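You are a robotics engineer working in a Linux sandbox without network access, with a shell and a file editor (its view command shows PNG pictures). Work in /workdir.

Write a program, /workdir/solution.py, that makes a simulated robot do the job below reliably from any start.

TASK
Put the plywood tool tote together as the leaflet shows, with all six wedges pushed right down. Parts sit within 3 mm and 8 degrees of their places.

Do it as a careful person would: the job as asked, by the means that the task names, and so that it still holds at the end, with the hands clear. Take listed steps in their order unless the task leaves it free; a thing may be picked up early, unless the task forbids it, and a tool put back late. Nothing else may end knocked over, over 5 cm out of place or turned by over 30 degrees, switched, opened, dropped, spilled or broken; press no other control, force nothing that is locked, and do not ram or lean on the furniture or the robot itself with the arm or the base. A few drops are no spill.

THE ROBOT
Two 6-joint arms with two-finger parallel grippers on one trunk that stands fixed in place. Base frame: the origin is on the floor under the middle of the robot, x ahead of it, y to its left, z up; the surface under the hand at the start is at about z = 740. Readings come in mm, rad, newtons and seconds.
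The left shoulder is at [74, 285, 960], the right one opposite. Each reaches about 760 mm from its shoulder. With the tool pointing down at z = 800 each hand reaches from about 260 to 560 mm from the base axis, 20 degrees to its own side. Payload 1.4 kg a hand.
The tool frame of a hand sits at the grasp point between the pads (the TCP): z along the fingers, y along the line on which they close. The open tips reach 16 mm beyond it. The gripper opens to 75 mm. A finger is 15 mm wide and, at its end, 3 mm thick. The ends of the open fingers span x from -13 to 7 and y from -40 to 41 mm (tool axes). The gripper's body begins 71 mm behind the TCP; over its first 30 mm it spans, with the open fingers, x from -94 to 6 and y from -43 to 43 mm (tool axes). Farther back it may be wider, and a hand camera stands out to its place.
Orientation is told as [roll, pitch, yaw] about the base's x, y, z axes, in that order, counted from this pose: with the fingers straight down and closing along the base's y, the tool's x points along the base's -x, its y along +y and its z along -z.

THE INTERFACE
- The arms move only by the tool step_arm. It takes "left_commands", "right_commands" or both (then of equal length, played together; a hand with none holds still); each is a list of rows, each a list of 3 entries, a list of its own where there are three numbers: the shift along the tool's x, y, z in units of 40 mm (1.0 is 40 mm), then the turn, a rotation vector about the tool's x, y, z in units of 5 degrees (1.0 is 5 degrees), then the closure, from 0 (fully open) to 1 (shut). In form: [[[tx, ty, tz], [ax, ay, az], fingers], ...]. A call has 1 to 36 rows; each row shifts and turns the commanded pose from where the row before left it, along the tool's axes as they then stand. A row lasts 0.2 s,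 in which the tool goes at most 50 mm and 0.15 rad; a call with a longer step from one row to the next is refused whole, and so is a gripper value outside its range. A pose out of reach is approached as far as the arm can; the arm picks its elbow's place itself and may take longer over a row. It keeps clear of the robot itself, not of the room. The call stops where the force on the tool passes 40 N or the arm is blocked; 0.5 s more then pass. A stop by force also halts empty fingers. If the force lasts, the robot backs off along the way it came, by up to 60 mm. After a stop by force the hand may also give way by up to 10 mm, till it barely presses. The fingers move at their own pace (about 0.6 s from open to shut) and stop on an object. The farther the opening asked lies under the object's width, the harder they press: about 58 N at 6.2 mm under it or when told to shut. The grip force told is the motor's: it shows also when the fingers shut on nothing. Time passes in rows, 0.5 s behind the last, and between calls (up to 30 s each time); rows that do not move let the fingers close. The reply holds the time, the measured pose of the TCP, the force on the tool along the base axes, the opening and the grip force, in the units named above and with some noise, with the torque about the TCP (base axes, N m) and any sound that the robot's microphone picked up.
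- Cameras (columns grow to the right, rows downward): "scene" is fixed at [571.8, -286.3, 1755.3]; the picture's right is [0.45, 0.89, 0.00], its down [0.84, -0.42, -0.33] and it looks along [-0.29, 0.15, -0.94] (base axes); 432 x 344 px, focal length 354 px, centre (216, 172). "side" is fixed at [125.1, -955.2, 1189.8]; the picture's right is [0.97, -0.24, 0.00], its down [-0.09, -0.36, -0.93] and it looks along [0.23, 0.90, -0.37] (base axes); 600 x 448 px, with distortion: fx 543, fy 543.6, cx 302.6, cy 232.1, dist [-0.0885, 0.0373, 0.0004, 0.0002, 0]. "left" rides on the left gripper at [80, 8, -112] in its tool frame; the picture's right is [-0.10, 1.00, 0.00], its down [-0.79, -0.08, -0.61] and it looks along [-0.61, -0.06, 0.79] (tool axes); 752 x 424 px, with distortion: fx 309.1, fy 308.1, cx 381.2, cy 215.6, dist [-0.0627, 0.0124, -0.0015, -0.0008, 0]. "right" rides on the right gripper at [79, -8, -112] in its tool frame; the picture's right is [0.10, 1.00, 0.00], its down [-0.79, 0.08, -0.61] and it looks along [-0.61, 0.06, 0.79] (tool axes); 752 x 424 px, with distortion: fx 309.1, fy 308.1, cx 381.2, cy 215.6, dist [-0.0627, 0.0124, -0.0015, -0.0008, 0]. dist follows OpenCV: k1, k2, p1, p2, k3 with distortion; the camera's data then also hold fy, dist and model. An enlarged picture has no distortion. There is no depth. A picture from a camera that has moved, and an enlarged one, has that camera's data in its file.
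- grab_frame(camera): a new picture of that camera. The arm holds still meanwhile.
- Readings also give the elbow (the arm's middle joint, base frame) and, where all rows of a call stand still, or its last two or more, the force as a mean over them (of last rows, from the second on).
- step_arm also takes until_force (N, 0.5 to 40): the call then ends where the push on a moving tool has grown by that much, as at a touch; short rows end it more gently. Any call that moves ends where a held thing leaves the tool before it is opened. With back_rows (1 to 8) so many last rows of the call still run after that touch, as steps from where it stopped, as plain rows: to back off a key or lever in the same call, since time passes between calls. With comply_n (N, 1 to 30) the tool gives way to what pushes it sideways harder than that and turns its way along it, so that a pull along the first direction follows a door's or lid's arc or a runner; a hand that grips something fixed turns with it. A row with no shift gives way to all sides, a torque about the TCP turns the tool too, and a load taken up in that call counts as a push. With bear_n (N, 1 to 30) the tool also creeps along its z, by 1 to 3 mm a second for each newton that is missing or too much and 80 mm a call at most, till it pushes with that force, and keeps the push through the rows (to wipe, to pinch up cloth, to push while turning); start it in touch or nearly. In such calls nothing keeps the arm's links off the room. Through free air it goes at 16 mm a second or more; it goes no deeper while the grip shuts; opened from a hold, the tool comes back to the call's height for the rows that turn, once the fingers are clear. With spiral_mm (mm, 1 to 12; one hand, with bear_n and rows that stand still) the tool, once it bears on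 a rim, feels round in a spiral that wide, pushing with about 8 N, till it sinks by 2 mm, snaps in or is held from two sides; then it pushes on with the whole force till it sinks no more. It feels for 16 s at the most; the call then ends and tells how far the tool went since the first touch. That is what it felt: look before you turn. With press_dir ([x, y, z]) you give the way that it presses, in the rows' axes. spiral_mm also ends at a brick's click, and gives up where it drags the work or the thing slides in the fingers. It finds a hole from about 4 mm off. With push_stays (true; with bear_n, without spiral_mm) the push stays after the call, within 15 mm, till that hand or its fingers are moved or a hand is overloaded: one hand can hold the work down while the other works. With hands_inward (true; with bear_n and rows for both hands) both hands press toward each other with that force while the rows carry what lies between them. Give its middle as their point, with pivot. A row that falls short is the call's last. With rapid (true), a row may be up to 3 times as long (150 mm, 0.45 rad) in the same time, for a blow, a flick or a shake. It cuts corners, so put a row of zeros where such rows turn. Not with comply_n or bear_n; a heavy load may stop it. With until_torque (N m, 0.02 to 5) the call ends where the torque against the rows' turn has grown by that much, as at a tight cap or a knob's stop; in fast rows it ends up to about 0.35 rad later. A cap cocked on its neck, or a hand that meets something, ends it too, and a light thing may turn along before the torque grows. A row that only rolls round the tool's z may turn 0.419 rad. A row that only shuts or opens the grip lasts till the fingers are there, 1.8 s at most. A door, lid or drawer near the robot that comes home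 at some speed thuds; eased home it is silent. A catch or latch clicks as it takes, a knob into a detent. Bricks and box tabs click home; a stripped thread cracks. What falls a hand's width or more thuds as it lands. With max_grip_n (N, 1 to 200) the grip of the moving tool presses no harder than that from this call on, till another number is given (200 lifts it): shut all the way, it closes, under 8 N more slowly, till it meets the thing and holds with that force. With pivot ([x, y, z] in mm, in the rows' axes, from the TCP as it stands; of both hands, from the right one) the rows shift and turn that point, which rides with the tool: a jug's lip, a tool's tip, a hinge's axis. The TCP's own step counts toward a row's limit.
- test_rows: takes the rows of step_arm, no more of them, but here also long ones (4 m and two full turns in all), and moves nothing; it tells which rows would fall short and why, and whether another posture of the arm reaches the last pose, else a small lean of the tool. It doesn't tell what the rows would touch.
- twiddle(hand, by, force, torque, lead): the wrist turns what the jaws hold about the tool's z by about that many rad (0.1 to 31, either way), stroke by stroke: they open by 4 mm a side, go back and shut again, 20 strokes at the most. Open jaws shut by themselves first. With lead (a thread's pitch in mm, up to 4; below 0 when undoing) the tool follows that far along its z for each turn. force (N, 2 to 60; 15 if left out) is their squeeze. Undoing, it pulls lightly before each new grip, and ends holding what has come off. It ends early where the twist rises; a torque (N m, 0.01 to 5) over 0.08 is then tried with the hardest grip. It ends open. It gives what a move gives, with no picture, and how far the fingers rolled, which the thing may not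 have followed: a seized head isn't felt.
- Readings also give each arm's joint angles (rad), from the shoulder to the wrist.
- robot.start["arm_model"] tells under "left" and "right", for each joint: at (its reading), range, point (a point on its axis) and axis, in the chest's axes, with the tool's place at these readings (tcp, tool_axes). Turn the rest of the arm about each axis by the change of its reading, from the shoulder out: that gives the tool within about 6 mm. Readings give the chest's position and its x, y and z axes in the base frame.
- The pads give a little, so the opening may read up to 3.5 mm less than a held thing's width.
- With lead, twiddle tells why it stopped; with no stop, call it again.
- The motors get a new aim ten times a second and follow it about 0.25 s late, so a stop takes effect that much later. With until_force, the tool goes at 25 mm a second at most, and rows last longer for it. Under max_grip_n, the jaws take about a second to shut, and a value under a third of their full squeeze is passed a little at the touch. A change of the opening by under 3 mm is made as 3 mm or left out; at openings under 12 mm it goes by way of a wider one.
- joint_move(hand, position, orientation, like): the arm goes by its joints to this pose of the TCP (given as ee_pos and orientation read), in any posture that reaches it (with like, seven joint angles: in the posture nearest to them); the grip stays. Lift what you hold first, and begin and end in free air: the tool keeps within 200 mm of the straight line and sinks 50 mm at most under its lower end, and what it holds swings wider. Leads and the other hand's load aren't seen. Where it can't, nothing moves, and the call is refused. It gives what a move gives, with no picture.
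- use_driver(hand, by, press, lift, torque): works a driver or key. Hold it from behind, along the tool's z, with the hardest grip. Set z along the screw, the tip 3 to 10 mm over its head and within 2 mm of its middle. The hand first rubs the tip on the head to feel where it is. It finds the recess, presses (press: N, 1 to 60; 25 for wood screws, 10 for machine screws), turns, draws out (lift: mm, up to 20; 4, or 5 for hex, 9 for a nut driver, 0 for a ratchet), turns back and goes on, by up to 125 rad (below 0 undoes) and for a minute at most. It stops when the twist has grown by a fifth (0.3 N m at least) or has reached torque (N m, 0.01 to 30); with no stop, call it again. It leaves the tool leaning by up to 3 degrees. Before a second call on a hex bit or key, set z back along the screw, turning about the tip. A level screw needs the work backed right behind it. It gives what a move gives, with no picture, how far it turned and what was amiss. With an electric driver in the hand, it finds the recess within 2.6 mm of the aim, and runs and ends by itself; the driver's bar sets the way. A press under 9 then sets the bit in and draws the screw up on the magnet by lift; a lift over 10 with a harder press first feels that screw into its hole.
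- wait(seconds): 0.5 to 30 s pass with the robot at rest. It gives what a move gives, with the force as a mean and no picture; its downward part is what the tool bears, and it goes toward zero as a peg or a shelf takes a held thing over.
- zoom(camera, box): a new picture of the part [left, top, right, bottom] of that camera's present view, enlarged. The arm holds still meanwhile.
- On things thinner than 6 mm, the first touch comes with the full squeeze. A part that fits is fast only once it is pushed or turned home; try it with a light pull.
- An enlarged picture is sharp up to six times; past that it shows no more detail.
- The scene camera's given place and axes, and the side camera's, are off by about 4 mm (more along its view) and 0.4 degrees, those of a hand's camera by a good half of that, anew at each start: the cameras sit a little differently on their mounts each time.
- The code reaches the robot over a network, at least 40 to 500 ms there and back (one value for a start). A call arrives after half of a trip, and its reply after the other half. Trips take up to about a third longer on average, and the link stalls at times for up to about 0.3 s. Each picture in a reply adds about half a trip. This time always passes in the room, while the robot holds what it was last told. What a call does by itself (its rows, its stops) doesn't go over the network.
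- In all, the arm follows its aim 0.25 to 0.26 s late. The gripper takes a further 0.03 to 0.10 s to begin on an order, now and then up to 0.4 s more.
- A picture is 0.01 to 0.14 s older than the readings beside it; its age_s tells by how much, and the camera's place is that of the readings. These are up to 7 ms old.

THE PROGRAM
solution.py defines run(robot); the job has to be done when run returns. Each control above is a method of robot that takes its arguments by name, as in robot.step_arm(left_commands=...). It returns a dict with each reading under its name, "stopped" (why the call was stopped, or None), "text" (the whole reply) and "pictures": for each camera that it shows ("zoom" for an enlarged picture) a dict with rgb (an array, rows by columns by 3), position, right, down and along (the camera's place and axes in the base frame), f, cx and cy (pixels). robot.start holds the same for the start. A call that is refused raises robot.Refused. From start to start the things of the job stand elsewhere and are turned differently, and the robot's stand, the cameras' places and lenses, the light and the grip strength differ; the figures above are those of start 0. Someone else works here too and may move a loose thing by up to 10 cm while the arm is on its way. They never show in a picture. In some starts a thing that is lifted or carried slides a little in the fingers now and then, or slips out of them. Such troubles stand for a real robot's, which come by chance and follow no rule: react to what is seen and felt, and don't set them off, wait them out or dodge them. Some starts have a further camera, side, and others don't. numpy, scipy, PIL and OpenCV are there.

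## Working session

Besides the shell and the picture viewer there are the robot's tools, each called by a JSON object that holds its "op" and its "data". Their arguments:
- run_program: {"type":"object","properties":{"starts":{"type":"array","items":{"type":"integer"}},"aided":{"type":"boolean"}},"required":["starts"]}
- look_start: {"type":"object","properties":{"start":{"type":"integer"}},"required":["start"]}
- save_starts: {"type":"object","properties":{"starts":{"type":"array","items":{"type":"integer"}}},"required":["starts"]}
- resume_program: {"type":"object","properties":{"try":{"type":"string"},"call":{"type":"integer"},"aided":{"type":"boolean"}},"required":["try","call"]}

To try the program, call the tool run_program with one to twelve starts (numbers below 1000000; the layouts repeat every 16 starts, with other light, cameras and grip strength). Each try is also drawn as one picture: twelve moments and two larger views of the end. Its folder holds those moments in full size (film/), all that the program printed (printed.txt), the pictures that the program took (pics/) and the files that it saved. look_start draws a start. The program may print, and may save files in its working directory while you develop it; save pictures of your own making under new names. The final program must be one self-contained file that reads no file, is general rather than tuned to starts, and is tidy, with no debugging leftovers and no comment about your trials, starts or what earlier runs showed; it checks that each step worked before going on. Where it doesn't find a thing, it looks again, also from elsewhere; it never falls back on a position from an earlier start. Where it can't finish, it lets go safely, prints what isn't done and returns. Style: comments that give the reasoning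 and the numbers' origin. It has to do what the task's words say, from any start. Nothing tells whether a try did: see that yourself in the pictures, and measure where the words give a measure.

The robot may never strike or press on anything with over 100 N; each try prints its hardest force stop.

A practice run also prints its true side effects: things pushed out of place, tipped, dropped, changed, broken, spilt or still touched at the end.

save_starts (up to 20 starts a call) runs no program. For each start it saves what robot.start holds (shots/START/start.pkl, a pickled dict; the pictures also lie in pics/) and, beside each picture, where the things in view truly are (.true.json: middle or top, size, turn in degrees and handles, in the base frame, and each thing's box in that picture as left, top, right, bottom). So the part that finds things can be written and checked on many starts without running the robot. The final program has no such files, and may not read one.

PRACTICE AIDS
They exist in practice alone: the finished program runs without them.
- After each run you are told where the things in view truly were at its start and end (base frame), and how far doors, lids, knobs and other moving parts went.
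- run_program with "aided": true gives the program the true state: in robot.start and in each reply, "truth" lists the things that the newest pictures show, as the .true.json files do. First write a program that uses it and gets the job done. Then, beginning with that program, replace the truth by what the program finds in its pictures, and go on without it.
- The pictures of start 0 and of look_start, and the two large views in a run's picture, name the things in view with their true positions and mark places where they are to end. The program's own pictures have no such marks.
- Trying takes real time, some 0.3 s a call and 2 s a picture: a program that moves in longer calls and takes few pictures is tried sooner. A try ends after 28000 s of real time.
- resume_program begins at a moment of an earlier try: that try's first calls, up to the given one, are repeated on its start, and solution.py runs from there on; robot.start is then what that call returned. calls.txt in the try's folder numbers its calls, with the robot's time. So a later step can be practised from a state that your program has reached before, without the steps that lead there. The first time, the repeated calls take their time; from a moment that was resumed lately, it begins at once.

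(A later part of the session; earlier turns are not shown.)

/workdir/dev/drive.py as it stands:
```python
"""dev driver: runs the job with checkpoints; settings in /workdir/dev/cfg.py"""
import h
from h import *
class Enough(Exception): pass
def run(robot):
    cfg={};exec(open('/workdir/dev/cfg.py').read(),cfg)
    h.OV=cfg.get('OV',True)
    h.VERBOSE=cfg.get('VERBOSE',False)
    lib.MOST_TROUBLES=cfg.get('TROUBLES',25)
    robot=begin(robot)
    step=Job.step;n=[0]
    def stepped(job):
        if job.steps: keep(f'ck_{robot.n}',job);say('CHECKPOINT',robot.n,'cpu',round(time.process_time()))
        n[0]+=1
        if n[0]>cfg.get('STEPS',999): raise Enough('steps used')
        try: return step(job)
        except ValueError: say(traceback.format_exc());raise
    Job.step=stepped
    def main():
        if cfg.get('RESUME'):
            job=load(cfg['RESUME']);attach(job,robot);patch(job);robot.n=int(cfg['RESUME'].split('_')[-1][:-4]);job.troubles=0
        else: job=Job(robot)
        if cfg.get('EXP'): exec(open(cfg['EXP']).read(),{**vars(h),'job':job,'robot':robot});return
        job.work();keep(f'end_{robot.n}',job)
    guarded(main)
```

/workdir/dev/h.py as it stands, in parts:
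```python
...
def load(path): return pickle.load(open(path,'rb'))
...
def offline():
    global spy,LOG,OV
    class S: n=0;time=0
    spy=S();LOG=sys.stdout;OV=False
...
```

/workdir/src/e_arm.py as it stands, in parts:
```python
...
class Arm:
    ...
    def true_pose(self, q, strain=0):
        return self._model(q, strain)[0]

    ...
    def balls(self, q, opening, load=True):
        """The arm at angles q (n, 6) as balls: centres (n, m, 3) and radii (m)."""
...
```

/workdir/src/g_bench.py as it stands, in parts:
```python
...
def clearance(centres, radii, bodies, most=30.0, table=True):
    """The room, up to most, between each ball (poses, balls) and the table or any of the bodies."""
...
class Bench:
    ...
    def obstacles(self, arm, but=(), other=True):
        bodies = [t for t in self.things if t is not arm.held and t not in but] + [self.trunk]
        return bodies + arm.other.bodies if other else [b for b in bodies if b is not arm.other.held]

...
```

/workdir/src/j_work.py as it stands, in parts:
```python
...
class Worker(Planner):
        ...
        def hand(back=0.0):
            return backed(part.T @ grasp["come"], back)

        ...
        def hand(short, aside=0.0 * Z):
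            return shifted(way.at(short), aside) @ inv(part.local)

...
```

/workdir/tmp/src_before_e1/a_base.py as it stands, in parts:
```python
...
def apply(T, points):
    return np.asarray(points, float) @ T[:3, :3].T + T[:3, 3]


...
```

{"op": "run_program", "data": {"starts": [0,2,4,13]}}

```text
start 0: the program ran to its end; ended at 946 s after 543 calls; force stops 0; side effects: none; picture: runs/031_start0/film.png
truly, at the start (base frame, mm): tote floor middle [372.0, -170.0, 758.0], turned -85.0 degrees; handle bar middle [495.0, -148.0, 767.0], turned -97.0 degrees; tote end middle [362.0, 258.0, 824.0], turned -12.0 degrees; tote side middle [350.0, 205.0, 776.0], turned -12.0 degrees; tote divider middle [338.0, 151.0, 776.0], turned -12.0 degrees; tote end middle [379.0, -508.0, 824.0], turned -9.0 degrees; tote side middle [387.0, -454.0, 776.0], turned -9.0 degrees; tote divider middle [396.0, -399.0, 776.0], turned -9.0 degrees; wedge middle [187.0, 28.0, 763.0], turned -118.0 degrees; wedge middle [252.0, -7.0, 763.0], turned -114.0 degrees; wedge middle [188.0, -106.0, 763.0], turned 28.0 degrees; wedge middle [220.0, -143.0, 770.0], turned -90.0 degrees; wedge middle [276.0, -216.0, 746.0], turned -10.0 degrees; wedge middle [220.0, -235.0, 770.0], turned -90.0 degrees; right panel holder middle [387.0, -454.0, 752.0], turned -99.0 degrees; wedge block middle [220.0, -120.0, 754.0], turned -90.0 degrees
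truly, at the end (base frame, mm): tote floor middle [372.0, -170.0, 758.0], turned -85.0 degrees; handle bar middle [495.0, -148.0, 767.0], turned -97.0 degrees; tote end middle [364.0, -66.0, 815.0], turned 5.0 degrees; tote side middle [350.0, 205.0, 776.0], turned -12.0 degrees; tote divider middle [338.0, 151.0, 776.0], turned -12.0 degrees; tote end middle [381.0, -275.0, 815.0], turned 5.0 degrees; tote side middle [387.0, -454.0, 776.0], turned -9.0 degrees; tote divider middle [396.0, -399.0, 776.0], turned -9.0 degrees; wedge middle [332.0, -57.0, 778.0], turned -83.0 degrees; wedge middle [529.0, -28.0, 748.0], turned -2.0 degrees; wedge middle [220.0, -6.0, 770.0], turned 89.0 degrees; wedge middle [217.0, -143.0, 770.0], turned -92.0 degrees; wedge middle [392.0, -52.0, 778.0], turned 95.0 degrees; wedge middle [216.0, -234.0, 770.0], turned -91.0 degrees
Hitch: the right hand has fallen short of its aim.
Hitch: the hand has met something.
Hitch: the hand has met something.
Hitch: the hand has met something.
Hitch: the hand has met something.
Hitch: the hand has met something.
Not done: wedge, wedge, side, side, divider, divider, bar, wedge, wedge.

start 2: the program ran to its end; ended at 926 s after 510 calls; force stops 0; side effects: none; picture: runs/031_start2/film.png
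truly, at the start (base frame, mm): tote floor middle [516.0, 42.0, 758.0], turned -99.0 degrees; handle bar middle [644.0, 66.0, 767.0], turned -91.0 degrees; tote end middle [517.0, 422.0, 824.0], turned 1.0 degrees; tote side middle [518.0, 367.0, 776.0], turned 1.0 degrees; tote divider middle [520.0, 312.0, 776.0], turned 1.0 degrees; tote end middle [514.0, -370.0, 824.0], turned -1.0 degrees; tote side middle [515.0, -315.0, 776.0], turned -1.0 degrees; tote divider middle [515.0, -260.0, 776.0], turned -1.0 degrees; wedge middle [370.0, 145.0, 770.0], turned -90.0 degrees; wedge middle [336.0, 127.0, 763.0], turned 123.0 degrees; wedge middle [370.0, 53.0, 770.0], turned -90.0 degrees; wedge middle [370.0, 7.0, 770.0], turned -90.0 degrees; wedge middle [404.0, -19.0, 763.0], turned -177.0 degrees; wedge middle [403.0, -108.0, 763.0], turned -58.0 degrees; wedge block middle [370.0, 30.0, 754.0], turned -90.0 degrees; left panel holder middle [518.0, 367.0, 752.0], turned -89.0 degrees
truly, at the end (base frame, mm): tote floor middle [559.0, -158.0, 758.0], turned -132.0 degrees; handle bar middle [538.0, -527.0, 748.0], turned 173.0 degrees; tote end middle [631.0, -79.0, 815.0], turned -42.0 degrees; tote side middle [518.0, 367.0, 776.0], turned 1.0 degrees; tote divider middle [520.0, 312.0, 776.0], turned 1.0 degrees; tote end middle [492.0, -234.0, 815.0], turned -41.0 degrees; tote side middle [523.0, -360.0, 792.0], turned -4.0 degrees; tote divider middle [503.0, -371.0, 776.0], turned -7.0 degrees; wedge middle [614.0, -52.0, 779.0], turned 48.0 degrees; wedge middle [659.0, -92.0, 779.0], turned -132.0 degrees; wedge middle [459.0, -225.0, 779.0], turned -132.0 degrees; wedge middle [367.0, 8.0, 770.0], turned -89.0 degrees; wedge middle [504.0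, -265.0, 779.0], turned -132.0 degrees; wedge middle [367.0, -37.0, 770.0], turned -89.0 degrees
Hitch: the right hand can't reach [564.  -3. 843.].
Hitch: the floor is not to be seen.
Hitch: the floor is not to be seen.
Hitch: the floor is not to be seen.
Hitch: the holder is not where it should be.
Hitch: the holder is not where it should be.
Hitch: the holder is not where it should be.
Not done: side, side, divider, divider, bar, wedge, wedge.

start 4: the program ran to its end; ended at 1626 s after 878 calls; force stops 0; side effects: none; picture: runs/031_start4/film.png
truly, at the start (base frame, mm): tote floor middle [551.0, 43.0, 758.0], turned -85.0 degrees; handle bar middle [688.0, -6.0, 767.0], turned -88.0 degrees; tote end middle [537.0, 384.0, 824.0], turned 0.0 degrees; tote side middle [537.0, 329.0, 776.0], turned 0.0 degrees; tote divider middle [537.0, 274.0, 776.0], turned 0.0 degrees; tote end middle [571.0, -401.0, 824.0], turned 12.0 degrees; tote side middle [560.0, -348.0, 776.0], turned 12.0 degrees; tote divider middle [549.0, -294.0, 776.0], turned 12.0 degrees; wedge middle [451.0, 124.0, 763.0], turned 41.0 degrees; wedge middle [448.0, 28.0, 763.0], turned 16.0 degrees; wedge middle [450.0, -19.0, 763.0], turned -17.0 degrees; wedge middle [418.0, -16.0, 770.0], turned -89.0 degrees; wedge middle [454.0, -90.0, 763.0], turned -28.0 degrees; wedge middle [419.0, -108.0, 770.0], turned -89.0 degrees; wedge block middle [418.0, 7.0, 754.0], turned -89.0 degrees; left panel holder middle [537.0, 329.0, 752.0], turned -90.0 degrees
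truly, at the end (base frame, mm): tote floor middle [541.0, 50.0, 758.0], turned -80.0 degrees; handle bar middle [540.0, 54.0, 866.0], turned -79.0 degrees; tote end middle [521.0, 154.0, 815.0], turned 10.0 degrees; tote side middle [595.0, 61.0, 803.0], turned -79.0 degrees; tote divider middle [534.0, 84.0, 803.0], turned 10.0 degrees; tote end middle [559.0, -51.0, 815.0], turned 10.0 degrees; tote side middle [486.0, 41.0, 803.0], turned 100.0 degrees; tote divider middle [546.0, 17.0, 803.0], turned 10.0 degrees; wedge middle [491.0, 159.0, 778.0], turned 100.0 degrees; wedge middle [549.0, 170.0, 778.0], turned -80.0 degrees; wedge middle [517.0, 169.0, 876.0], turned -80.0 degrees; wedge middle [561.0, -60.0, 877.0], turned -80.0 degrees; wedge middle [532.0, -69.0, 778.0], turned -80.0 degrees; wedge middle [591.0, -59.0, 778.0], turned -80.0 degrees
Hitch: the hand has met something.
The tote is together and all six wedges are down.

start 13: the program ran to its end; ended at 1148 s after 783 calls; force stops 0; side effects: none; picture: runs/031_start13/film.png
truly, at the start (base frame, mm): tote floor middle [489.0, -23.0, 758.0], turned 83.0 degrees; handle bar middle [642.0, -146.0, 767.0], turned -68.0 degrees; tote end middle [482.0, 288.0, 824.0], turned -1.0 degrees; tote side middle [481.0, 233.0, 776.0], turned -1.0 degrees; tote divider middle [479.0, 178.0, 776.0], turned -1.0 degrees; tote end middle [499.0, -529.0, 824.0], turned 12.0 degrees; tote side middle [488.0, -475.0, 776.0], turned 12.0 degrees; tote divider middle [476.0, -422.0, 776.0], turned 12.0 degrees; wedge middle [370.0, -5.0, 770.0], turned -90.0 degrees; wedge middle [370.0, -51.0, 770.0], turned -90.0 degrees; wedge middle [370.0, -97.0, 770.0], turned -90.0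 degrees; wedge middle [370.0, -143.0, 770.0], turned -90.0 degrees; wedge middle [307.0, -164.0, 746.0], turned 27.0 degrees; wedge middle [370.0, -235.0, 770.0], turned -90.0 degrees; wedge block middle [370.0, -120.0, 754.0], turned -90.0 degrees; left panel holder middle [481.0, 233.0, 752.0], turned -91.0 degrees
truly, at the end (base frame, mm): tote floor middle [486.0, -34.0, 758.0], turned 81.0 degrees; handle bar middle [484.0, -37.0, 866.0], turned 81.0 degrees; tote end middle [501.0, 69.0, 815.0], turned -9.0 degrees; tote side middle [430.0, -25.0, 803.0], turned -99.0 degrees; tote divider middle [490.0, 0.0, 803.0], turned -9.0 degrees; tote end middle [469.0, -137.0, 815.0], turned -9.0 degrees; tote side middle [540.0, -43.0, 803.0], turned 81.0 degrees; tote divider middle [479.0, -67.0, 803.0], turned -9.0 degrees; wedge middle [474.0, 86.0, 778.0], turned 81.0 degrees; wedge middle [533.0, 77.0, 778.0], turned -99.0 degrees; wedge middle [503.0, 78.0, 876.0], turned -99.0 degrees; wedge middle [466.0, -151.0, 876.0], turned -100.0 degrees; wedge middle [438.0, -144.0, 778.0], turned 81.0 degrees; wedge middle [497.0, -153.0, 778.0], turned 81.0 degrees
Hitch: the floor is not where it should be.
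The tote is together and all six wedges are down.
```

```bash
cd /workdir; ./sl 031_start0; C=260 ./sl 031_start2 150
```

```text
[ 19 25.5] ===== block [ 219. -191. 768.] part [251. -10. 761.] right 0.9 left 0.0 ask 0.0 lean 5 w 12.0 [39.9][26.7][14.2][-0.1] left[0.1] (42, 1.0)
[ 49 72.4] ===== block [ 219. -100. 768.] part [187. 27. 761.] right 1.8 left 0.0 ask 0.0 lean 20 w 12.0 [40.1][25.2][14.7][-0.2] left[0.] (40, 1.0)
[ 77 110.4] ===== table [282. 71. 746.] part [ 273. -216. 746.] right 1.8 left 0 ask 0.0 lean 10 w 16.0 [22.1][-0.4] left[0.1] (58, 0.98)
[ 99 144.3] ===== block [219. -8. 768.] part [ 187. -108. 761.] right 6.1 left 0.0 ask 0.6 lean 10 w 16.0 [40.3][26.3][12.8][1.1][0.8] left[1.1] (53, 1.0)
[ 127 183.9] ===== block [218. -55. 768.] part [285. 74. 746.] left 6.5 left 10.4 ask 2.5 lean 65 w 16.0 [39.8][28.4][25.2][25.8][16.3][10.4] left[0.7] (31, 0.96)
[ 160 232.6] ===== end [363. -69. 740.] part [363. 257. 749.] left 2.1 left 0 ask 0.0 lean 30 w 9.0  d0.20 [51.1 51.1][46.1 46.4][38.6 38.8]
[ 188 282.4] stirred 2.5 [3.4 0.2 0. ] [18.7 18.8][0.2 0.2] left[-0. 0.2] (272, 0.78)
[ 200 295.6] ===== end [ 379. -277. 740.] part [ 374. -510. 749.] right 1.8 left 0 ask 0.0 lean 20 w 9.0  d0.21 [54.1 54. ][44.6 44.5][10.5 10.6][0.2 0. ] left[0.4 0.2] (213, 0.79)
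[ 237 348.9] ===== wedge [333. -60. 776.] part [ 219. -101. 768.] left 6.8 left 5.2 ask 1.5 lean 50 w 16.0  d0.23 [37.7][27.2][25.4][13.9][5.2] left[0.3] (60, 1.0)
[ 273 418.0] PRESS left 12 lean 32 1.6  left[-0.3] (47, 0.93) left[-0.4] (37, 0.91)
[ 282 437.6] ===== wedge [ 348. -292. 776.] part [ 218. -195. 768.] right 6.0 left 8.2 ask 2.1 lean 30 w 16.0 
[ 285 464.8] TROUBLE the right hand has fallen short of its aim 
[ 293 474.9] ===== wedge [391. -55. 776.] part [219. -55. 769.] left 5.7 left 10.4 ask 2.5 lean 45 w 16.0  d0.86 [40.7][27.6][25.1][16.][11.2] left[-0.1] (55, 0.89)
[ 330 545.4] PRESS left 12 lean 33 1.6  left[-0.1] (53, 0.84) left[-0.2] (53, 0.88)
[ 340 565.6] ===== wedge [ 349. -291. 776.] part [ 219. -193. 768.] right 7.5 left 5.2 ask 1.5 lean 25 w 16.0  d0.60 [39.1]
[ 361 612.8] TROUBLE the hand has met something  d0.50 [38.7]
[ 380 645.5] TROUBLE the hand has met something [41.7][28.5][26.9][14.6][1.9][1.6] left[2.1] (29, 1.0) left[0.5 0.4] (134, 0.74) left[0.8 0.8] (112, 0.84)
[ 417 700.6] ===== wedge [ 348. -293. 776.] part [ 215. -193. 770.] right 7.5 left 0.0 ask 0.0 lean 5 w 16.0  d0.32 [37.1]
[ 438 747.8] TROUBLE the hand has met something  d0.32 [39.4]
[ 457 779.4] TROUBLE the hand has met something [42.5][26.5][26.8][26.7][21.]
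[ 486 832.0] stirred 2.5 [ 3.2 -0.1 -0.2] [21.1]
[ 489 839.4] stirred 3.5 [ 5.8 0.2 -0.3] [16.9][0.6] left[0.6] (42, 0.97) left[0.3 0.2] (141, 0.75) left[0.9 0.7] (124, 0.88)
[ 503 855.2] ===== wedge [ 349. -292. 776.] part [ 215. -193. 769.] right 12.2 left 0.0 ask 0.0 lean 25 w 16.0  d0.41 [37.6]
[ 524 901.6] TROUBLE the hand has met something [35.2][2.4] left[2.1] (43, 0.53)

 d0.24 [51.4 51.4][46.4 46.3][3.7 6.1][-0.1 -0. ] left[-0.2 0.1] (239, 0.88)
[ 180 297.1] ===== end [534. 147. 740.] part [518. 424. 749.] left 1.7 left 0 ask 0.0 lean 40 w 9.0  d0.23 [54.5 55.1][43.1 42.8][13.1 11.8][0.2 0.2] left[-0.9 -0.6] (235, 0.79)
[ 217 357.7] ===== wedge [563. 154. 776.] part [369. 102. 768.] left 5.7 left 0.0 ask 0.6 lean 6 w 16.0  d0.54 [46.6][28.2][26.1][20.4]
[ 247 436.7] stirred 2.5 [-2.8 0.7 -0.2] [12.1][-0.9] left[1.] (25, 1.0)
[ 261 455.7] PRESS left 12 lean 36 2.1  left[0.3] (53, 1.0) left[0.3] (53, 1.0)
[ 270 475.2] ===== wedge [529. -73. 776.] part [368. -82. 768.] right 4.7 left 8.2 ask 2.1 lean 45 w 16.0  d1.2313170058517078 [43.3][26.2][25.1][17.4][11.6] left[7.1] (47, 1.0)
[ 308 546.1] PRESS right 12 lean 42 1.8  left[6.9] (60, 0.98) left[0.1] (52, 1.0)
[ 317 565.8] ===== wedge [465. -77. 776.] part [367. 57. 768.] right 5.7 left 14 ask 3.3 lean 46 w 16.0  d0.44 [43.7][24.7][16.6][6.2] left[0.1] (46, 1.0)
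[ 353 632.3] PRESS right 12 lean 31 1.8  left[-0.4] (50, 0.92) left[-0.7] (47, 1.0)
[ 362 651.7] ===== wedge [501. 154. 776.] part [367. 148. 768.] left 2.9 left 0.0 ask 0.0 lean 25 w 16.0  d0.41 [43.2][26.][13.1][-0.1] left[1.2] (25, 0.96)
[ 397 715.1] PRESS left 12 lean 35 1.9  left[0.2] (53, 1.0) left[0.1] (53, 1.0)
[ 406 734.8] ===== side [566. 29. 776.] part [ 514. -313. 749.] right 3.7 left 0 ask 0.4 lean 40 w 9.0  d0.44 [75.3 75.4][61.1 60.8][48.5 48.4][38.2 35.4][37.1 33.9][35.8 32.6][34.9 30.5]
[ 448 814.7] stirred 2.5 [ 0.4 -3.4 0. ] [32.3 26.4]
[ 452 823.4] stirred 3.5 [ 1.1 -3.7 0.1] [30.9 16.7]
[ 456 832.9] stirred 5 [ 2.3 -2.9 0.2] [27.2 14.9]
[ 458 832.9] TROUBLE the right hand can't reach [564. -3. 843.] 
[ 474 860.0] TROUBLE the floor is not to be seen 
[ 487 878.3] TROUBLE the floor is not to be seen 
[ 500 896.0] TROUBLE the floor is not to be seen 
[ 502 904.7] TROUBLE the holder is not where it should be 
[ 504 907.0] TROUBLE the holder is not where it should be 
[ 506 909.2] TROUBLE the holder is not where it should be 
```

```bash
cd /workdir; awk -F'[][ ]+' '$2+0>=420 && $2+0<=466' runs/031_start2/log.txt | cut -c1-200 | grep -v CHECK; ls runs/031_start2 | grep '^o04[3-6]' | tr '\n' ' '
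```

```text
[ 420  759.4]   fit 0420_3 rl 0.6s floor:[-1.0,0.0,0.0][0.0,0.0,-0.2] end:[-1.4,-0.9,0.0][0.7,-0.1,-0.3] wedge:[-1.4,-0.1,0.0][0.0,0.0,-0.2] | flo113/71 end257/49 end100/53 sid181/91 div11/36
[ 420  759.4]      in hand [ 1.8  0.1 -0.9  0.1  0.1  0.1] (181, 0.9060773480662984)
[ 420  759.4]    at [75.3 75.4] [[-19.5, 11.6, -0.8], [-19.6, 4.0, -0.3]] [-0.8 -0.1 -2.1] bias [ 0. -0.  0. -0.  0.  0.]
[ 425  770.2]   fit 0425_4 rl 0.4s floor:[1.1,-0.2,0.0][0.0,0.0,0.5] bar:[-1.9,0.2,0.0][0.0,0.0,-0.0] end:[1.1,0.7,0.0][-0.5,0.0,0.7] end:[1.7,-1.2,0.0][1.2,-0.1,0.8] wedge:[2.2,-0.1,0.0][0.0,0.0,0.5]
[ 425  770.2]      in hand [ 1.2  0.  -0.6  0.1  0.2  0. ] (192, 0.890625)
[ 425  770.2]    at [61.1 60.8] [[-0.1, 1.0, -0.1], [-0.1, -0.6, 0.0]] [-0.2 -0.1 -0.4] bias [-0.1 -0.4  0.8 -0.4  0.1 -0. ]
[ 428  774.4]   fit 0428_5 rl 0.4s holde:[0.7,0.9,0.0][0.0,0.0,-0.3] end:[0.6,1.7,0.0][-1.3,0.1,-0.2] wedge:[0.2,1.0,0.0][0.0,0.0,0.0] wedge:[0.1,1.0,-0.0][0.0,0.0,0.0] wedge:[0.2,1.2,-0.1][0.0,0.0,0.
[ 428  774.4]      in hand [ 1.6  0.1 -0.8 -0.1  0.2  0.1] (181, 0.9005524861878453)
[ 428  774.4]    at [48.5 48.4] [[0.8, 0.9, -0.1], [0.8, 0.4, -0.0]] [-0.3 -0.1 -0.1] bias [-0.1 -0.4  0.8 -0.4  0.1 -0. ]
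[ 433  783.7]   fit 0433_6 rl 0.4s bar:[0.2,-1.1,0.0][0.0,0.0,-0.3] end:[0.6,1.2,0.0][-0.7,0.1,-0.0] end:[1.9,0.8,0.0][-0.2,0.0,0.4] wedge:[1.3,0.4,0.0][0.0,0.0,0.2] | flo94/85 sid175/89
[ 433  783.7]      in hand [ 1.9  0.2 -1.  -0.1  0.3  0.1] (175, 0.8857142857142857)
[ 433  783.7]    at [38.2 35.4] [[-2.4, 0.2, -0.0], [-2.4, -0.3, 0.0]] [-0.1 -0.8 -0.1] bias [ 0.   0.1  1.4 -0.6 -1.1 -0.1]
[ 438  792.7]   fit 0438_7 rl 0.4s floor:[1.2,0.3,0.0][0.0,0.0,0.3] end:[1.9,0.2,0.0][-0.2,0.0,0.3] wedge:[1.9,0.4,0.0][0.0,0.0,0.3] | flo93/82 sid172/86
[ 438  792.7]      in hand [ 2.2  0.2 -1.3 -0.1  0.3  0. ] (172, 0.8604651162790697)
[ 438  792.7]    at [37.1 33.9] [[-3.3, 0.2, -0.0], [-3.3, -0.9, 0.1]] [-0.1 -0.9 -0.2] bias [-0.1  0.5  1.5 -0.2 -1.5 -0.8]
[ 443  801.7]   fit 0443_8 rl 0.4s end:[1.9,-0.2,0.0][0.3,-0.0,0.6] wedge:[2.1,0.3,0.0][0.0,0.0,0.6] | flo94/88 sid174/88
[ 443  801.7]      in hand [ 2.1  0.2 -1.2 -0.1  0.5  0.1] (174, 0.8793103448275862)
[ 443  801.7]    at [35.8 32.6] [[-2.3, -0.1, 0.0], [-2.4, -0.9, 0.1]] [ 0.  -0.9 -0.1] bias [-0.1  0.1  1.5 -0.3 -1.5 -1. ]
[ 446  806.0]   fit 0446_9 rl 0.4s end:[1.8,0.4,0.0][-0.3,0.0,0.3] wedge:[1.6,0.3,0.0][0.0,0.0,0.5] | flo93/84 sid171/86
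[ 446  806.0]      in hand [ 1.9  0.1 -1.   0.1  0.6 -0.1] (171, 0.8596491228070176)
[ 446  806.0]    at [34.9 30.5] [[-3.3, -0.2, 0.0], [-3.4, -1.1, 0.1]] [ 0.3 -1.2 -0.2] bias [-0.1  0.1  1.5 -0.3 -1.5 -1. ]
[ 448  814.7]    stirred 2.5 [ 0.4 -3.4  0. ]
[ 450  814.7]   fit 0450_0 rl 0.4s floor:[0.9,-2.4,0.0][0.0,0.0,0.4] bar:[0.2,-1.2,0.0][0.0,0.0,-0.6] holde:[-0.5,-1.1,0.0][0.0,0.0,-0.1] end:[-0.3,-2.9,0.0][0.8,-0.1,0.7] end:[0.7,-3.7,0.0][0.9,-0.1,
[ 450  814.7]      in hand [ 1.9  0.2 -1.5  0.4  1.7 -0.1] (157, 0.9363057324840764)
[ 450  814.7]    at [32.3 26.4] [[-0.2, -0.6, 0.0], [-0.3, -0.8, 0.1]] [ 0.6 -1.6  0.1] bias [-0.1  0.1  1.5 -0.3 -1.5 -1. ]
[ 452  823.4]    stirred 3.5 [ 1.1 -3.7  0.1]
[ 454  823.4]   fit 0454_1 rl 0.5s floor:[-0.4,-2.5,0.0][0.0,0.0,-0.2] rest:[-0.6,0.9,0.0][0.0,0.0,0.1] end:[-0.4,-2.7,0.0][-0.3,0.0,-0.2] end:[0.0,-1.4,0.0][-0.6,0.0,-0.1] wedge:[-0.8,-2.6,0.0][0.0,0
[ 454  823.4]      in hand [ 1.2  0.3 -0.7  0.5  5.4 -0.2] (153, 0.9150326797385621)
[ 454  823.4]    at [30.9 16.7] [[1.1, -1.1, 0.1], [0.6, -1.2, 0.1]] [ 0.8 -3.9  0.3] bias [-0.1  0.1  1.5 -0.3 -1.5 -1. ]
[ 456  832.9]    stirred 5 [ 2.3 -2.9  0.2]
[ 458  832.9]   fit 0458_2 rl 0.5s floor:[-0.8,-2.4,0.0][0.0,0.0,-0.4] end:[0.0,-2.9,0.0][0.5,-0.0,-0.2] end:[-2.1,-2.6,0.0][0.2,-0.0,-0.5] wedge:[-1.6,-2.6,0.0][0.0,0.0,-0.4] wedge:[0.0,-2.1,-0.0][0.
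[ 458  832.9]      in hand [ 0.6  0.2 -1.2  0.7  9.  -0.2] (163, 0.9263803680981595)
[ 458  832.9]    at [27.2 14.9] [[0.8, -1.3, 0.1], [0.4, -0.8, 0.1]] [ 1.4 -3.3  0.4] bias [-0.1  0.1  1.5 -0.3 -1.5 -1. ]
[ 458  832.9] TROUBLE the right hand can't reach [564.  -3. 843.]
[ 464  850.8]   fit 0464_3 s 0.4s floor:[-0.9,2.0,0.0][0.0,0.0,0.9] rest:[15.3,-2.6,0.0][0.0,0.0,7.9] end:[-2.2,2.5,0.0][-0.3,0.0,0.7] end:[0.6,1.9,0.0][0.1,-0.0,1.0] wedge:[0.9,2.3,0.0][0.0,0.0,0.9] 
o0433_6.jpg o0438_7.jpg o0443_8.jpg o0446_9.jpg o0450_0.jpg o0454_1.jpg o0458_2.jpg o0464_3.jpg 
```

```bash
cd /workdir; python - <<'E'
import pickle,numpy as np
np.set_printoptions(precision=1,suppress=True,linewidth=200)
L=pickle.load(open('runs/031_start2/calls.pkl','rb'))
for n,name,k,r in L:
    if 425<=n<=463 and name in('step_arm','joint_move'):
        side=[s for s in('left','right') if s+'_commands' in k][0]
        print(n,side[0],len(k[side+'_commands']),r[side+'_ee_pos'],r[side+'_wrist_force'],r[side+'_torque'],r[side+'_finger_gap'],r['stopped'])
E
cp runs/031_start2/o0443_8.jpg tmp/m.jpg
```

```text
426 r 9 [558.4, 5.1, 860.3] [1.3, 1.2, -0.4] [0.01, 0.01, 0.0] 8.4 None
429 r 9 [559.7, 5.8, 850.1] [1.0, 0.3, -0.6] [-0.01, 0.04, -0.05] 8.4 None
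430 r 8 [559.6, 7.7, 848.0] [-1.0, -1.1, -1.7] [0.08, -0.03, -0.02] 8.4 None
431 r 8 [559.2, 9.0, 847.8] [-1.8, -0.3, 0.8] [0.1, 0.05, 0.04] 8.4 None
434 r 8 [559.6, 9.1, 847.5] [-0.6, 0.3, 0.4] [0.14, 0.08, -0.02] 8.4 None
435 r 8 [560.1, 8.7, 847.6] [0.6, 1.0, 1.4] [0.17, 0.08, -0.05] 8.4 None
436 r 8 [561.0, 8.6, 845.9] [0.1, -0.7, 1.8] [0.2, 0.11, 0.0] 8.4 None
439 r 8 [561.6, 7.7, 846.2] [1.5, 0.9, 2.7] [0.24, 0.14, -0.08] 8.4 None
440 r 8 [562.3, 8.0, 844.7] [-2.1, -1.0, 1.3] [0.26, 0.14, -0.08] 8.4 None
441 r 8 [561.6, 8.9, 845.0] [3.4, 1.8, 3.2] [0.24, 0.15, -0.07] 8.4 None
444 r 9 [563.0, 10.6, 842.8] [0.9, -0.1, 4.2] [0.16, 0.23, -0.03] 8.4 None
447 r 7 [563.3, 7.7, 841.3] [-0.2, -0.4, 3.5] [0.3, 0.28, -0.03] 8.4 None
448 r 20 [563.6, 4.4, 839.4] [-0.7, 0.0, 1.9] [0.22, 0.19, 0.0] 8.4 None
451 r 7 [564.0, 3.7, 838.9] [2.3, 0.8, 4.9] [-0.01, 0.34, 0.07] 8.4 None
452 r 20 [562.8, 0.6, 833.2] [-2.3, -0.3, 1.7] [0.35, 0.17, -0.01] 8.4 None
455 r 10 [563.4, 0.7, 836.6] [2.4, -0.2, 4.6] [0.47, 0.19, -0.09] 8.4 None
456 r 20 [562.3, -1.6, 831.6] [-2.7, -0.4, 1.1] [0.25, 0.2, -0.01] 8.4 None
459 r 2 [562.4, -1.8, 832.2] [-3.3, -1.5, -0.1] [0.1, 0.15, -0.07] 8.4 None
460 r 7 [558.5, 10.3, 858.2] [1.2, 0.5, -1.5] [0.0, 0.05, 0.03] 8.4 None
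461 l 18 [17.7, 464.8, 1047.8] [-0.2, 1.2, 0.9] [0.05, -0.04, 0.0] 75.0 None
462 r 36 [18.2, -464.2, 1048.5] [0.4, -0.6, 0.0] [-0.04, 0.02, 0.02] 8.4 None
```

View /workdir/tmp/m.jpg

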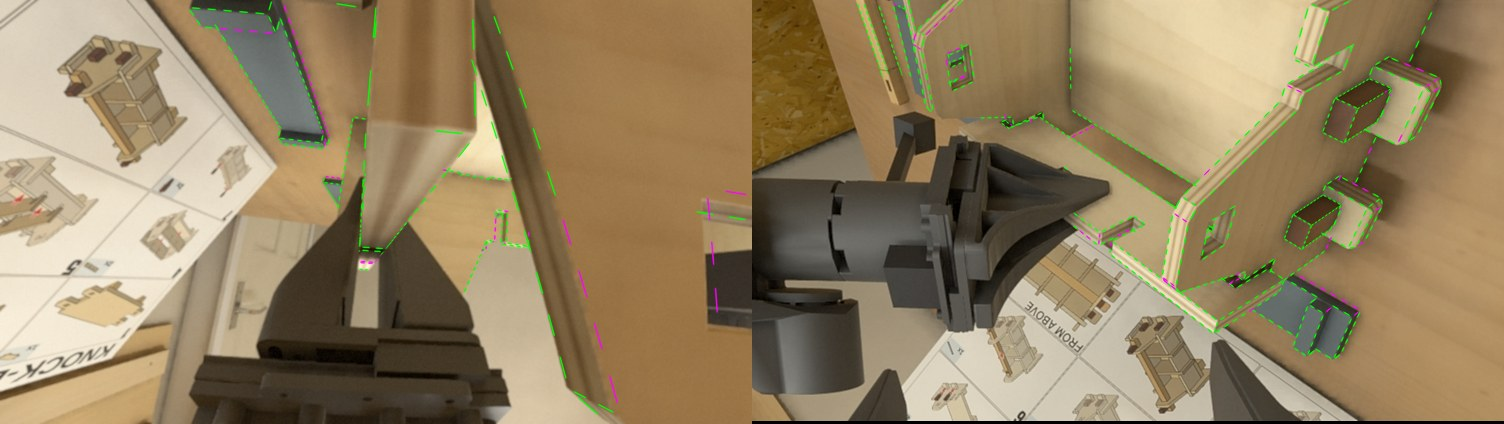

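```bash
cd /workdir/dev; cat > t30.py <<'E'
from h import *
offline()
def report(b,arm):
    c,r=arm.balls(arm.q,arm.opening if not arm.held else arm.gap,load=False)
    c=c[0]+ (arm.hand.T[:3,3]-arm.true_pose(arm.q)[:3,3])
    out=[]
    for t in b.obstacles(arm):
        room=clearance(c[None],r,[t],40,False)[0]
        k=room.argmin()
        if room[k]<14: out.append(f'{t.name}{t.T[:2,3].round()} {room[k]:.1f} ball{apply(inv(arm.hand.T),c[k]).round()}r{r[k]:.0f}')
    print(arm.side,'hand',arm.hand.T[:3,3].round(),'q',(arm.q/DEG).round(),out)
for f in sys.argv[2:]:
    b=load(f);b=b[0] if isinstance(b,tuple) else b
    report(b,b.arms[int(sys.argv[1])])
E
python t30.py 1 ../runs/031_start2/f04{28,33,43,58}*.pkl;  python t30.py 1 $(ls ../runs/031_start0/f0{35,43,52}*.pkl | tail -9); cd ..; python - <<'E'
import pickle,numpy as np
L=pickle.load(open('runs/031_start0/calls.pkl','rb'))
for n,name,k,r in L:
    if (355<=n<=363 or 432<=n<=440 or 283<=n<=286) and name in('step_arm','joint_move'):
        side='right'
        print(n,name,r[side+'_ee_pos'],r[side+'_wrist_force'],r[side+'_torque'],r['stopped'],[l for l in r['text'].splitlines() if 'reach' in l])
E
```

```text
right hand [560.   2. 858.] q [ 26.  59.  49.  45.  31. -52.] []
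right hand [561.   5. 846.] q [ 26.  60.  50.  43.  31. -52.] []
right hand [562.   6. 844.] q [ 26.  61.  47.  44.  32. -53.] []
right hand [564.  -5. 831.] q [ 27.  67.  37.  53.  27. -55.] []
right hand [ 218. -186.  828.] q [ 52.  20. 126.  51. -11. -21.] []
right hand [ 334. -343.  902.] q [-29.  15. 115.  59.  22.  63.] []
right hand [ 333. -322.  841.] q [-27.  18. 127.  39.  23.  65.] []
right hand [ 340. -335.  906.] q [-19.   8. 115.  57.   5.  75.] []
right hand [ 341. -315.  846.] q [-16.  12. 125.  42.   6.  79.] []
right hand [ 341. -315.  846.] q [-16.  12. 125.  42.   6.  79.] []
right hand [ 338. -320.  845.] q [-26.  23. 120.  47.  23.  66.] []
right hand [ 338. -320.  845.] q [-26.  23. 120.  47.  23.  66.] []
283 step_arm [255.0, -91.1, 1003.7] [0.4, -0.3, 0.8] [0.01, -0.01, -0.01] None []
284 step_arm [208.9, -145.9, 845.5] [-1.0, -1.5, -0.4] [0.01, -0.02, 0.02] None ["right hand out of reach, approached as far as the arm can: row 17 (row 17: the arm would meet the robot's body; short by 4.0 mm and 0.07 rad)"]
285 joint_move [208.9, -146.1, 845.2] [-0.2, -0.3, 0.4] [-0.02, 0.02, 0.01] None []
286 step_arm [208.9, -146.1, 845.2] [0.0, -0.9, -0.7] [0.01, -0.03, -0.02] None []
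355 step_arm [336.9, -327.1, 836.7] [0.1, -0.5, 0.7] [-0.01, 0.04, 0.0] None []
356 step_arm [336.5, -326.4, 836.6] [0.2, -0.1, 0.2] [-0.01, 0.0, 0.04] None []
361 step_arm [336.7, -316.2, 824.2] [0.5, -0.2, -0.2] [0.0, 0.0, 0.03] None []
362 step_arm [335.8, -322.2, 833.1] [-0.7, -0.6, -0.2] [-0.01, -0.04, 0.0] None []
363 step_arm [335.8, -321.9, 833.1] [1.2, -0.3, -0.3] [0.02, 0.02, -0.02] None []
432 step_arm [347.3, -318.6, 843.4] [-0.5, -0.5, 0.6] [0.03, 0.04, 0.03] None []
433 step_arm [346.8, -318.3, 843.1] [0.5, 0.4, 0.3] [-0.02, -0.01, -0.01] None []
438 step_arm [344.6, -309.4, 831.4] [-0.9, -0.6, 0.6] [0.0, -0.02, -0.01] None []
439 step_arm [344.5, -317.6, 839.2] [-0.4, -0.7, 0.4] [0.0, 0.01, -0.02] None []
440 step_arm [344.3, -317.6, 839.2] [-0.7, -0.2, -0.1] [-0.04, 0.0, 0.01] None []
```

```bash
cd /workdir; ls; wc -l src/*.py; cat dev/cfg.py; cat solution.py; ls runs | tail -20
```

```text
dev
lg
mont.py
pics
runs
shots
sl
solution.py
src
start0
tmp
tr.py
unlog.py
    94 src/a_base.py
   162 src/b_shapes.py
   256 src/c_fit.py
    65 src/d_kin.py
   345 src/e_arm.py
   167 src/f_find.py
   254 src/g_bench.py
   204 src/h_survey.py
   329 src/i_plan.py
   389 src/j_work.py
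   274 src/k_job.py
  2539 total
OV='keep'
TROUBLES=6
import os
os.environ['OPENBLAS_NUM_THREADS']=os.environ['OMP_NUM_THREADS']='1'
import sys; sys.path.insert(0,'/workdir/dev')
import drive
def run(robot): drive.run(robot)
023_start3
023_start5
023_start7
024_start2
025_start2
026_start2
027_start0
027_start2
027_start3
027_start7
028_start0
029_start0
030_start0
030_start2
030_start4
030_start7
031_start0
031_start13
031_start2
031_start4
```

```bash
cd /workdir; cat src/a_base.py src/b_shapes.py
```

```text
import itertools

import cv2
import numpy as np
from scipy.spatial import ConvexHull
from scipy.spatial.transform import Rotation

# ---------------------------------------------------------------------------
# Poses (4 x 4 matrices; mm and rad unless a name says degrees)
# ---------------------------------------------------------------------------

X, Y, Z = np.eye(3)
DEG = np.pi / 180
TOOL_DOWN = np.diag([-1.0, 1.0, -1.0])      # tool axes at orientation [0, 0, 0]
HALF_TURN = np.diag([-1.0, -1.0, 1.0, 1.0])     # about z; it leaves every part as it is
norm = np.linalg.norm


class Trouble(Exception):
    """A step has not worked."""


def must(stopped):
    """Moves return why they were stopped, or None."""
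    if stopped:
        raise Trouble(stopped)


def unit(v):
    return np.asarray(v, float) / max(norm(v), 1e-12)


def cross(a, b):
    """np.cross for the last axis, without its overhead."""
    return a[..., [1, 2, 0]] * b[..., [2, 0, 1]] - a[..., [2, 0, 1]] * b[..., [1, 2, 0]]


def rot(vector):
    return cv2.Rodrigues(np.asarray(vector, float))[0]


def rotvec(R):
    return Rotation.from_matrix(R[:3, :3]).as_rotvec()


def pose(p=(0, 0, 0), R=None):
    T = np.eye(4)
    T[:3, 3] = p
    if R is not None:
        T[:3, :3] = R
    return T


def flat_pose(x, y, z, yaw):
    return pose((x, y, z), rot(Z * yaw))


def inv(T):
    return pose(-T[:3, :3].T @ T[:3, 3], T[:3, :3].T)


def apply(T, points):
    return np.asarray(points, float) @ T[:3, :3].T + T[:3, 3]


def carried(T, points):
    """Points (n, m, 3) or (m, 3), taken along by each of the poses T (n, 4, 4)."""
    return points @ T[:, :3, :3].transpose(0, 2, 1) + T[:, None, :3, 3]


def shifted(T, v):
    return pose(v) @ T


def twisted(T, twist, pivot=None):
    """T shifted by twist[:3] and turned by twist[3:] about pivot (base axes)."""
    pivot = T[:3, 3] if pivot is None else pivot
    R = rot(twist[3:])
    return pose(R @ (T[:3, 3] - pivot) + pivot + twist[:3], R @ T[:3, :3])


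def difference(A, B):
    """The twist that takes pose B to pose A."""
    return np.r_[A[:3, 3] - B[:3, 3], rotvec(A[:3, :3] @ B[:3, :3].T)]


def heading(T):
    return np.arctan2(T[1, 0], T[0, 0])


def angle_between(a, b):
    return np.arccos(np.clip(unit(a) @ unit(b), -1, 1))


# ---------------------------------------------------------------------------
# Solid models. Sizes were measured in enlarged pictures of the parts.
# ---------------------------------------------------------------------------

def box(x0, x1, y0, y1, z0, z1):
    return np.array(list(itertools.product((x0, x1), (y0, y1), (z0, z1))), float)


def slab(outline, thickness=9.0):
    """A convex outline in x and z, cut from the 9 mm ply."""
    return np.array([(x, s * thickness / 2, z) for x, z in outline for s in (-1, 1)], float)


def strip(x0, x1, z0, z1):
    return box(x0, x1, -4.5, 4.5, z0, z1)


def mirrored(solids):
    """The solids and their mirror images across x = 0."""
    return solids + [s * (-1, 1, 1) for s in solids]


class Shape:
    """A union of convex solids, with points step mm apart along its outer edges, or at least
    so many on each where the short edges matter. The first solid's edges may be rounded."""

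    def __init__(self, solids, step=None, rounding=0.0, least=1):
        self.solids, self.least = solids, least
        faces = [self._planes(s) for s in solids]
        most = max(len(f) for f in faces)
        self.planes = np.array([np.vstack([f] + [f[:1]] * (most - len(f))) for f in faces])
        self.corners = np.vstack(solids)
        self.low, self.high = self.corners.min(0), self.corners.max(0)
        self.middle = (self.low + self.high) / 2
        self.radius = norm(self.corners - self.middle, axis=1).max()
        self.edge = np.zeros((0, 14))
        if step:
            self.edge = np.vstack([self._edge_points(s, f, step, rounding * (s is solids[0])) for s, f in zip(solids, faces)])
        self.outline = self.edge[np.unique((self.edge[:, :3] / 9).round(), axis=0, return_index=True)[1], :3]

    @staticmethod
    def _planes(solid):
        planes = ConvexHull(solid).equations
        return planes[np.unique(planes.round(4) + 0.0, axis=0, return_index=True)[1]]

    def _edge_points(self, solid, planes, step, rounding):
        """Rows of point, direction, the two faces' normals, length and rounding. Seams,
        where a face is covered by a neighbouring solid, are left out."""
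        on = np.abs(solid @ planes[:, :3].T + planes[:, 3]) < 1e-3
        rows = [np.zeros((0, 14))]
        for i, j in itertools.combinations(range(len(planes)), 2):
            ends = solid[on[:, i] & on[:, j]]
            if len(ends) < 2:
                continue
            n1, n2 = planes[i, :3], planes[j, :3]
            along = unit(cross(n1, n2))
            a, b = ends[(ends @ along).argmin()], ends[(ends @ along).argmax()]
            if norm(b - a) < 3:
                continue
            count = max(round(norm(b - a) / step), min(self.least, round(norm(b - a) / 1.5)))
            points = a + np.outer((np.arange(count) + 0.5) / count, b - a)
            bare = np.ones(count, bool)
            for n, other in ((n1, n2), (n2, n1)):
                bare &= self.distance(points + 0.1 * n - 0.3 * unit(other - n * (n @ other))) > 0
            rest = np.r_[along, n1, n2, norm(b - a) / count, rounding]
            rows.append(np.hstack([points[bare], np.tile(rest, (bare.sum(), 1))]))
        return np.vstack(rows)

    def _heights(self, points):
        """Height of each point over each face: faces, solids, points."""
        planes = self.planes.transpose(1, 0, 2)
        return planes[..., :3] @ points.T + planes[..., 3:]

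    def distance(self, points):
        """Distance to the shape, negative inside; too small by a little near corners."""
        return self._heights(points).max(0).min(0)

    def hides(self, eye, points, margin):
        """Which points the shape, grown by margin, hides from the eye; a camera's own housing hides none."""
        a = self._heights(eye[None]) - margin
        if a.max(0).min() < 0:
            return np.zeros(len(points), bool)
        b = self._heights(points) - margin
        crossing = a / np.where(np.abs(a - b) < 1e-9, 1e-9, a - b)
        enter = np.where(a > 0, np.where(b > 0, 2.0, crossing), 0.0).max(0)
        leave = np.where((a <= 0) & (b > 0), crossing, 1.0).min(0)
        return (enter < leave).any(0)


def pierced_tongue(y, half_width, z0, z1):
    """The last 38 mm of a tenon or of the bar: a 12.6 x 9 mm wedge hole and a
    tip with a 2 mm lead."""
    y0, y1 = y - half_width, y + half_width
    tip = np.vstack([box(122.3, 135, y0, y1, z0, z1), box(138, 138, y0 + 2, y1 - 2, z0 + 2, z1 - 2)])
    return [box(100, 109.7, y0, y1, z0, z1), box(109.7, 122.3, y0, y - 4.5, z0, z1),
            box(109.7, 122.3, y + 4.5, y1, z0, z1), tip]


TABLE = 740.0
HOLE_X = 116.0          # wedge holes, from the middle of the floor or the bar
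END_X = 104.5           # middle of an end panel when it is home
TENON_Y = 30.0
SIDE_Y = 55.5
DIVIDER_X = 33.3
DECK_Z = 36.0           # top of the floor and its tenons over the table
WINDOW_Z = 126.0        # middle of the ends' windows
SHANK, HEAD = 21.0, 26.0

# The floor's frame lies on the table under its middle, x along it.
FLOOR = Shape([box(-100, 100, -60, 60, 24, 36)] + mirrored(
    [box(62, 82, -57, 57, 0, 24)] + pierced_tongue(TENON_Y, 13, 24, 36) + pierced_tongue(-TENON_Y, 13, 24, 36)), 6, 1.2)
# A panel's frame lies at the middle of its lower edge, x along that edge.
END = Shape([strip(-80, 80, 0, 23.2), strip(-16.2, 16.2, 23.2, 36.8), strip(-80, 80, 36.8, 63),
             strip(-50.5, 50.5, 63, 90), slab([(-44, 90), (44, 90), (34.3, 117.2), (-34.3, 117.2)]),
             slab([(-28, 134.8), (28, 134.8), (24, 146), (18, 150), (-18, 150), (-24, 146)])] + mirrored(
    [strip(43.8, 80, 23.2, 36.8), strip(60.5, 80, 63, 90),
     slab([(10.8, 117.2), (34.3, 117.2), (28, 134.8), (10.8, 134.8)])]), 6)
SIDE = Shape([strip(-99.5, 99.5, 0, 27), strip(-28.3, 28.3, 27, 54)] + mirrored(
    [strip(109.5, 121, 0, 27), strip(38.3, 121, 27, 54)]), 6)
DIVIDER = Shape([strip(-50.5, 50.5, 0, 27), strip(-72, 72, 27, 54)] + mirrored([strip(60.5, 72, 0, 27)]), 6)
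BAR = Shape([box(-100, 100, -10, 10, -8, 8)] + mirrored(pierced_tongue(0, 10, -8, 8)), 6, 1.2, 9)
# A wedge's frame lies under its head, x across the head's 12 mm.
WEDGE = Shape([box(-6, 6, -8, 8, 0, HEAD), box(-6, 6, -4.2, 4.2, -8.5, 0),
               np.vstack([box(-6, 6, -4.2, 4.2, -8.5, -8.5), box(-4, 4, -3, 3, -SHANK, -SHANK)])], 3, 1.1, 4)
WEIGHTS = {END: 1.0, SIDE: 0.7, DIVIDER: 0.4, BAR: 0.55, WEDGE: 0.04}      # N, by their volumes at 0.65 g/cm3
BLOCK_HOLES = 46.0 * np.arange(6) - 115
BLOCK = Shape([box(-138, 138, -20, -5, 0, 28), box(-138, 138, 5, 20, 0, 28)] +
              [box(max(x - 39, -138), x - 7, -5, 5, 0, 28) for x in BLOCK_HOLES] + [box(122, 138, -5, 5, 0, 28)], 7)
# A holder's x runs along its panels, which stand 55 mm apart on its 9 mm base.
HOLDER = Shape([box(-135, 135, -85, 85, 0, 9)] + mirrored(
    [box(24, 36, a, b, 9, 25) for a, b in ((-83, -60), (-50, -5), (5, 50), (60, 83))]), 8)
REST = Shape([box(-90, 90, -20, 20, 0, 9)] + mirrored([box(64, 76, -20, 20, 9, 19)]), 8)
# The leaflet's board leans back toward +x from its lower edge.
LEAFLET = Shape([np.array([(x + back, y, z) for x, z in ((0, 2), (148, 271)) for y in (-210, 210) for back in (0, 3)])], 12)


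class Body:
    """A shape at a pose, which may ride on another body."""

    def __init__(self, name, shape=None, T=None, parent=None, margin=-0.3):
        self.name, self.shape, self.parent, self.margin = name, shape, parent, margin
        self.local = np.eye(4) if T is None else T
        self.slack = 1.5        # mm by which its place on the table may be off
        self.home = None        # for a part of the tote, where it belongs on its parent

    @property
    def T(self):
        return self.local if self.parent is None else self.parent.T @ self.local

    @T.setter
    def T(self, T):
        self.local = T if self.parent is None else inv(self.parent.T) @ T

    def ride_on(self, parent):
        T = self.T
        self.parent = parent
        self.T = T

    def rides_on(self, other):
        return self is other or (self.parent is not None and self.parent.rides_on(other))
```

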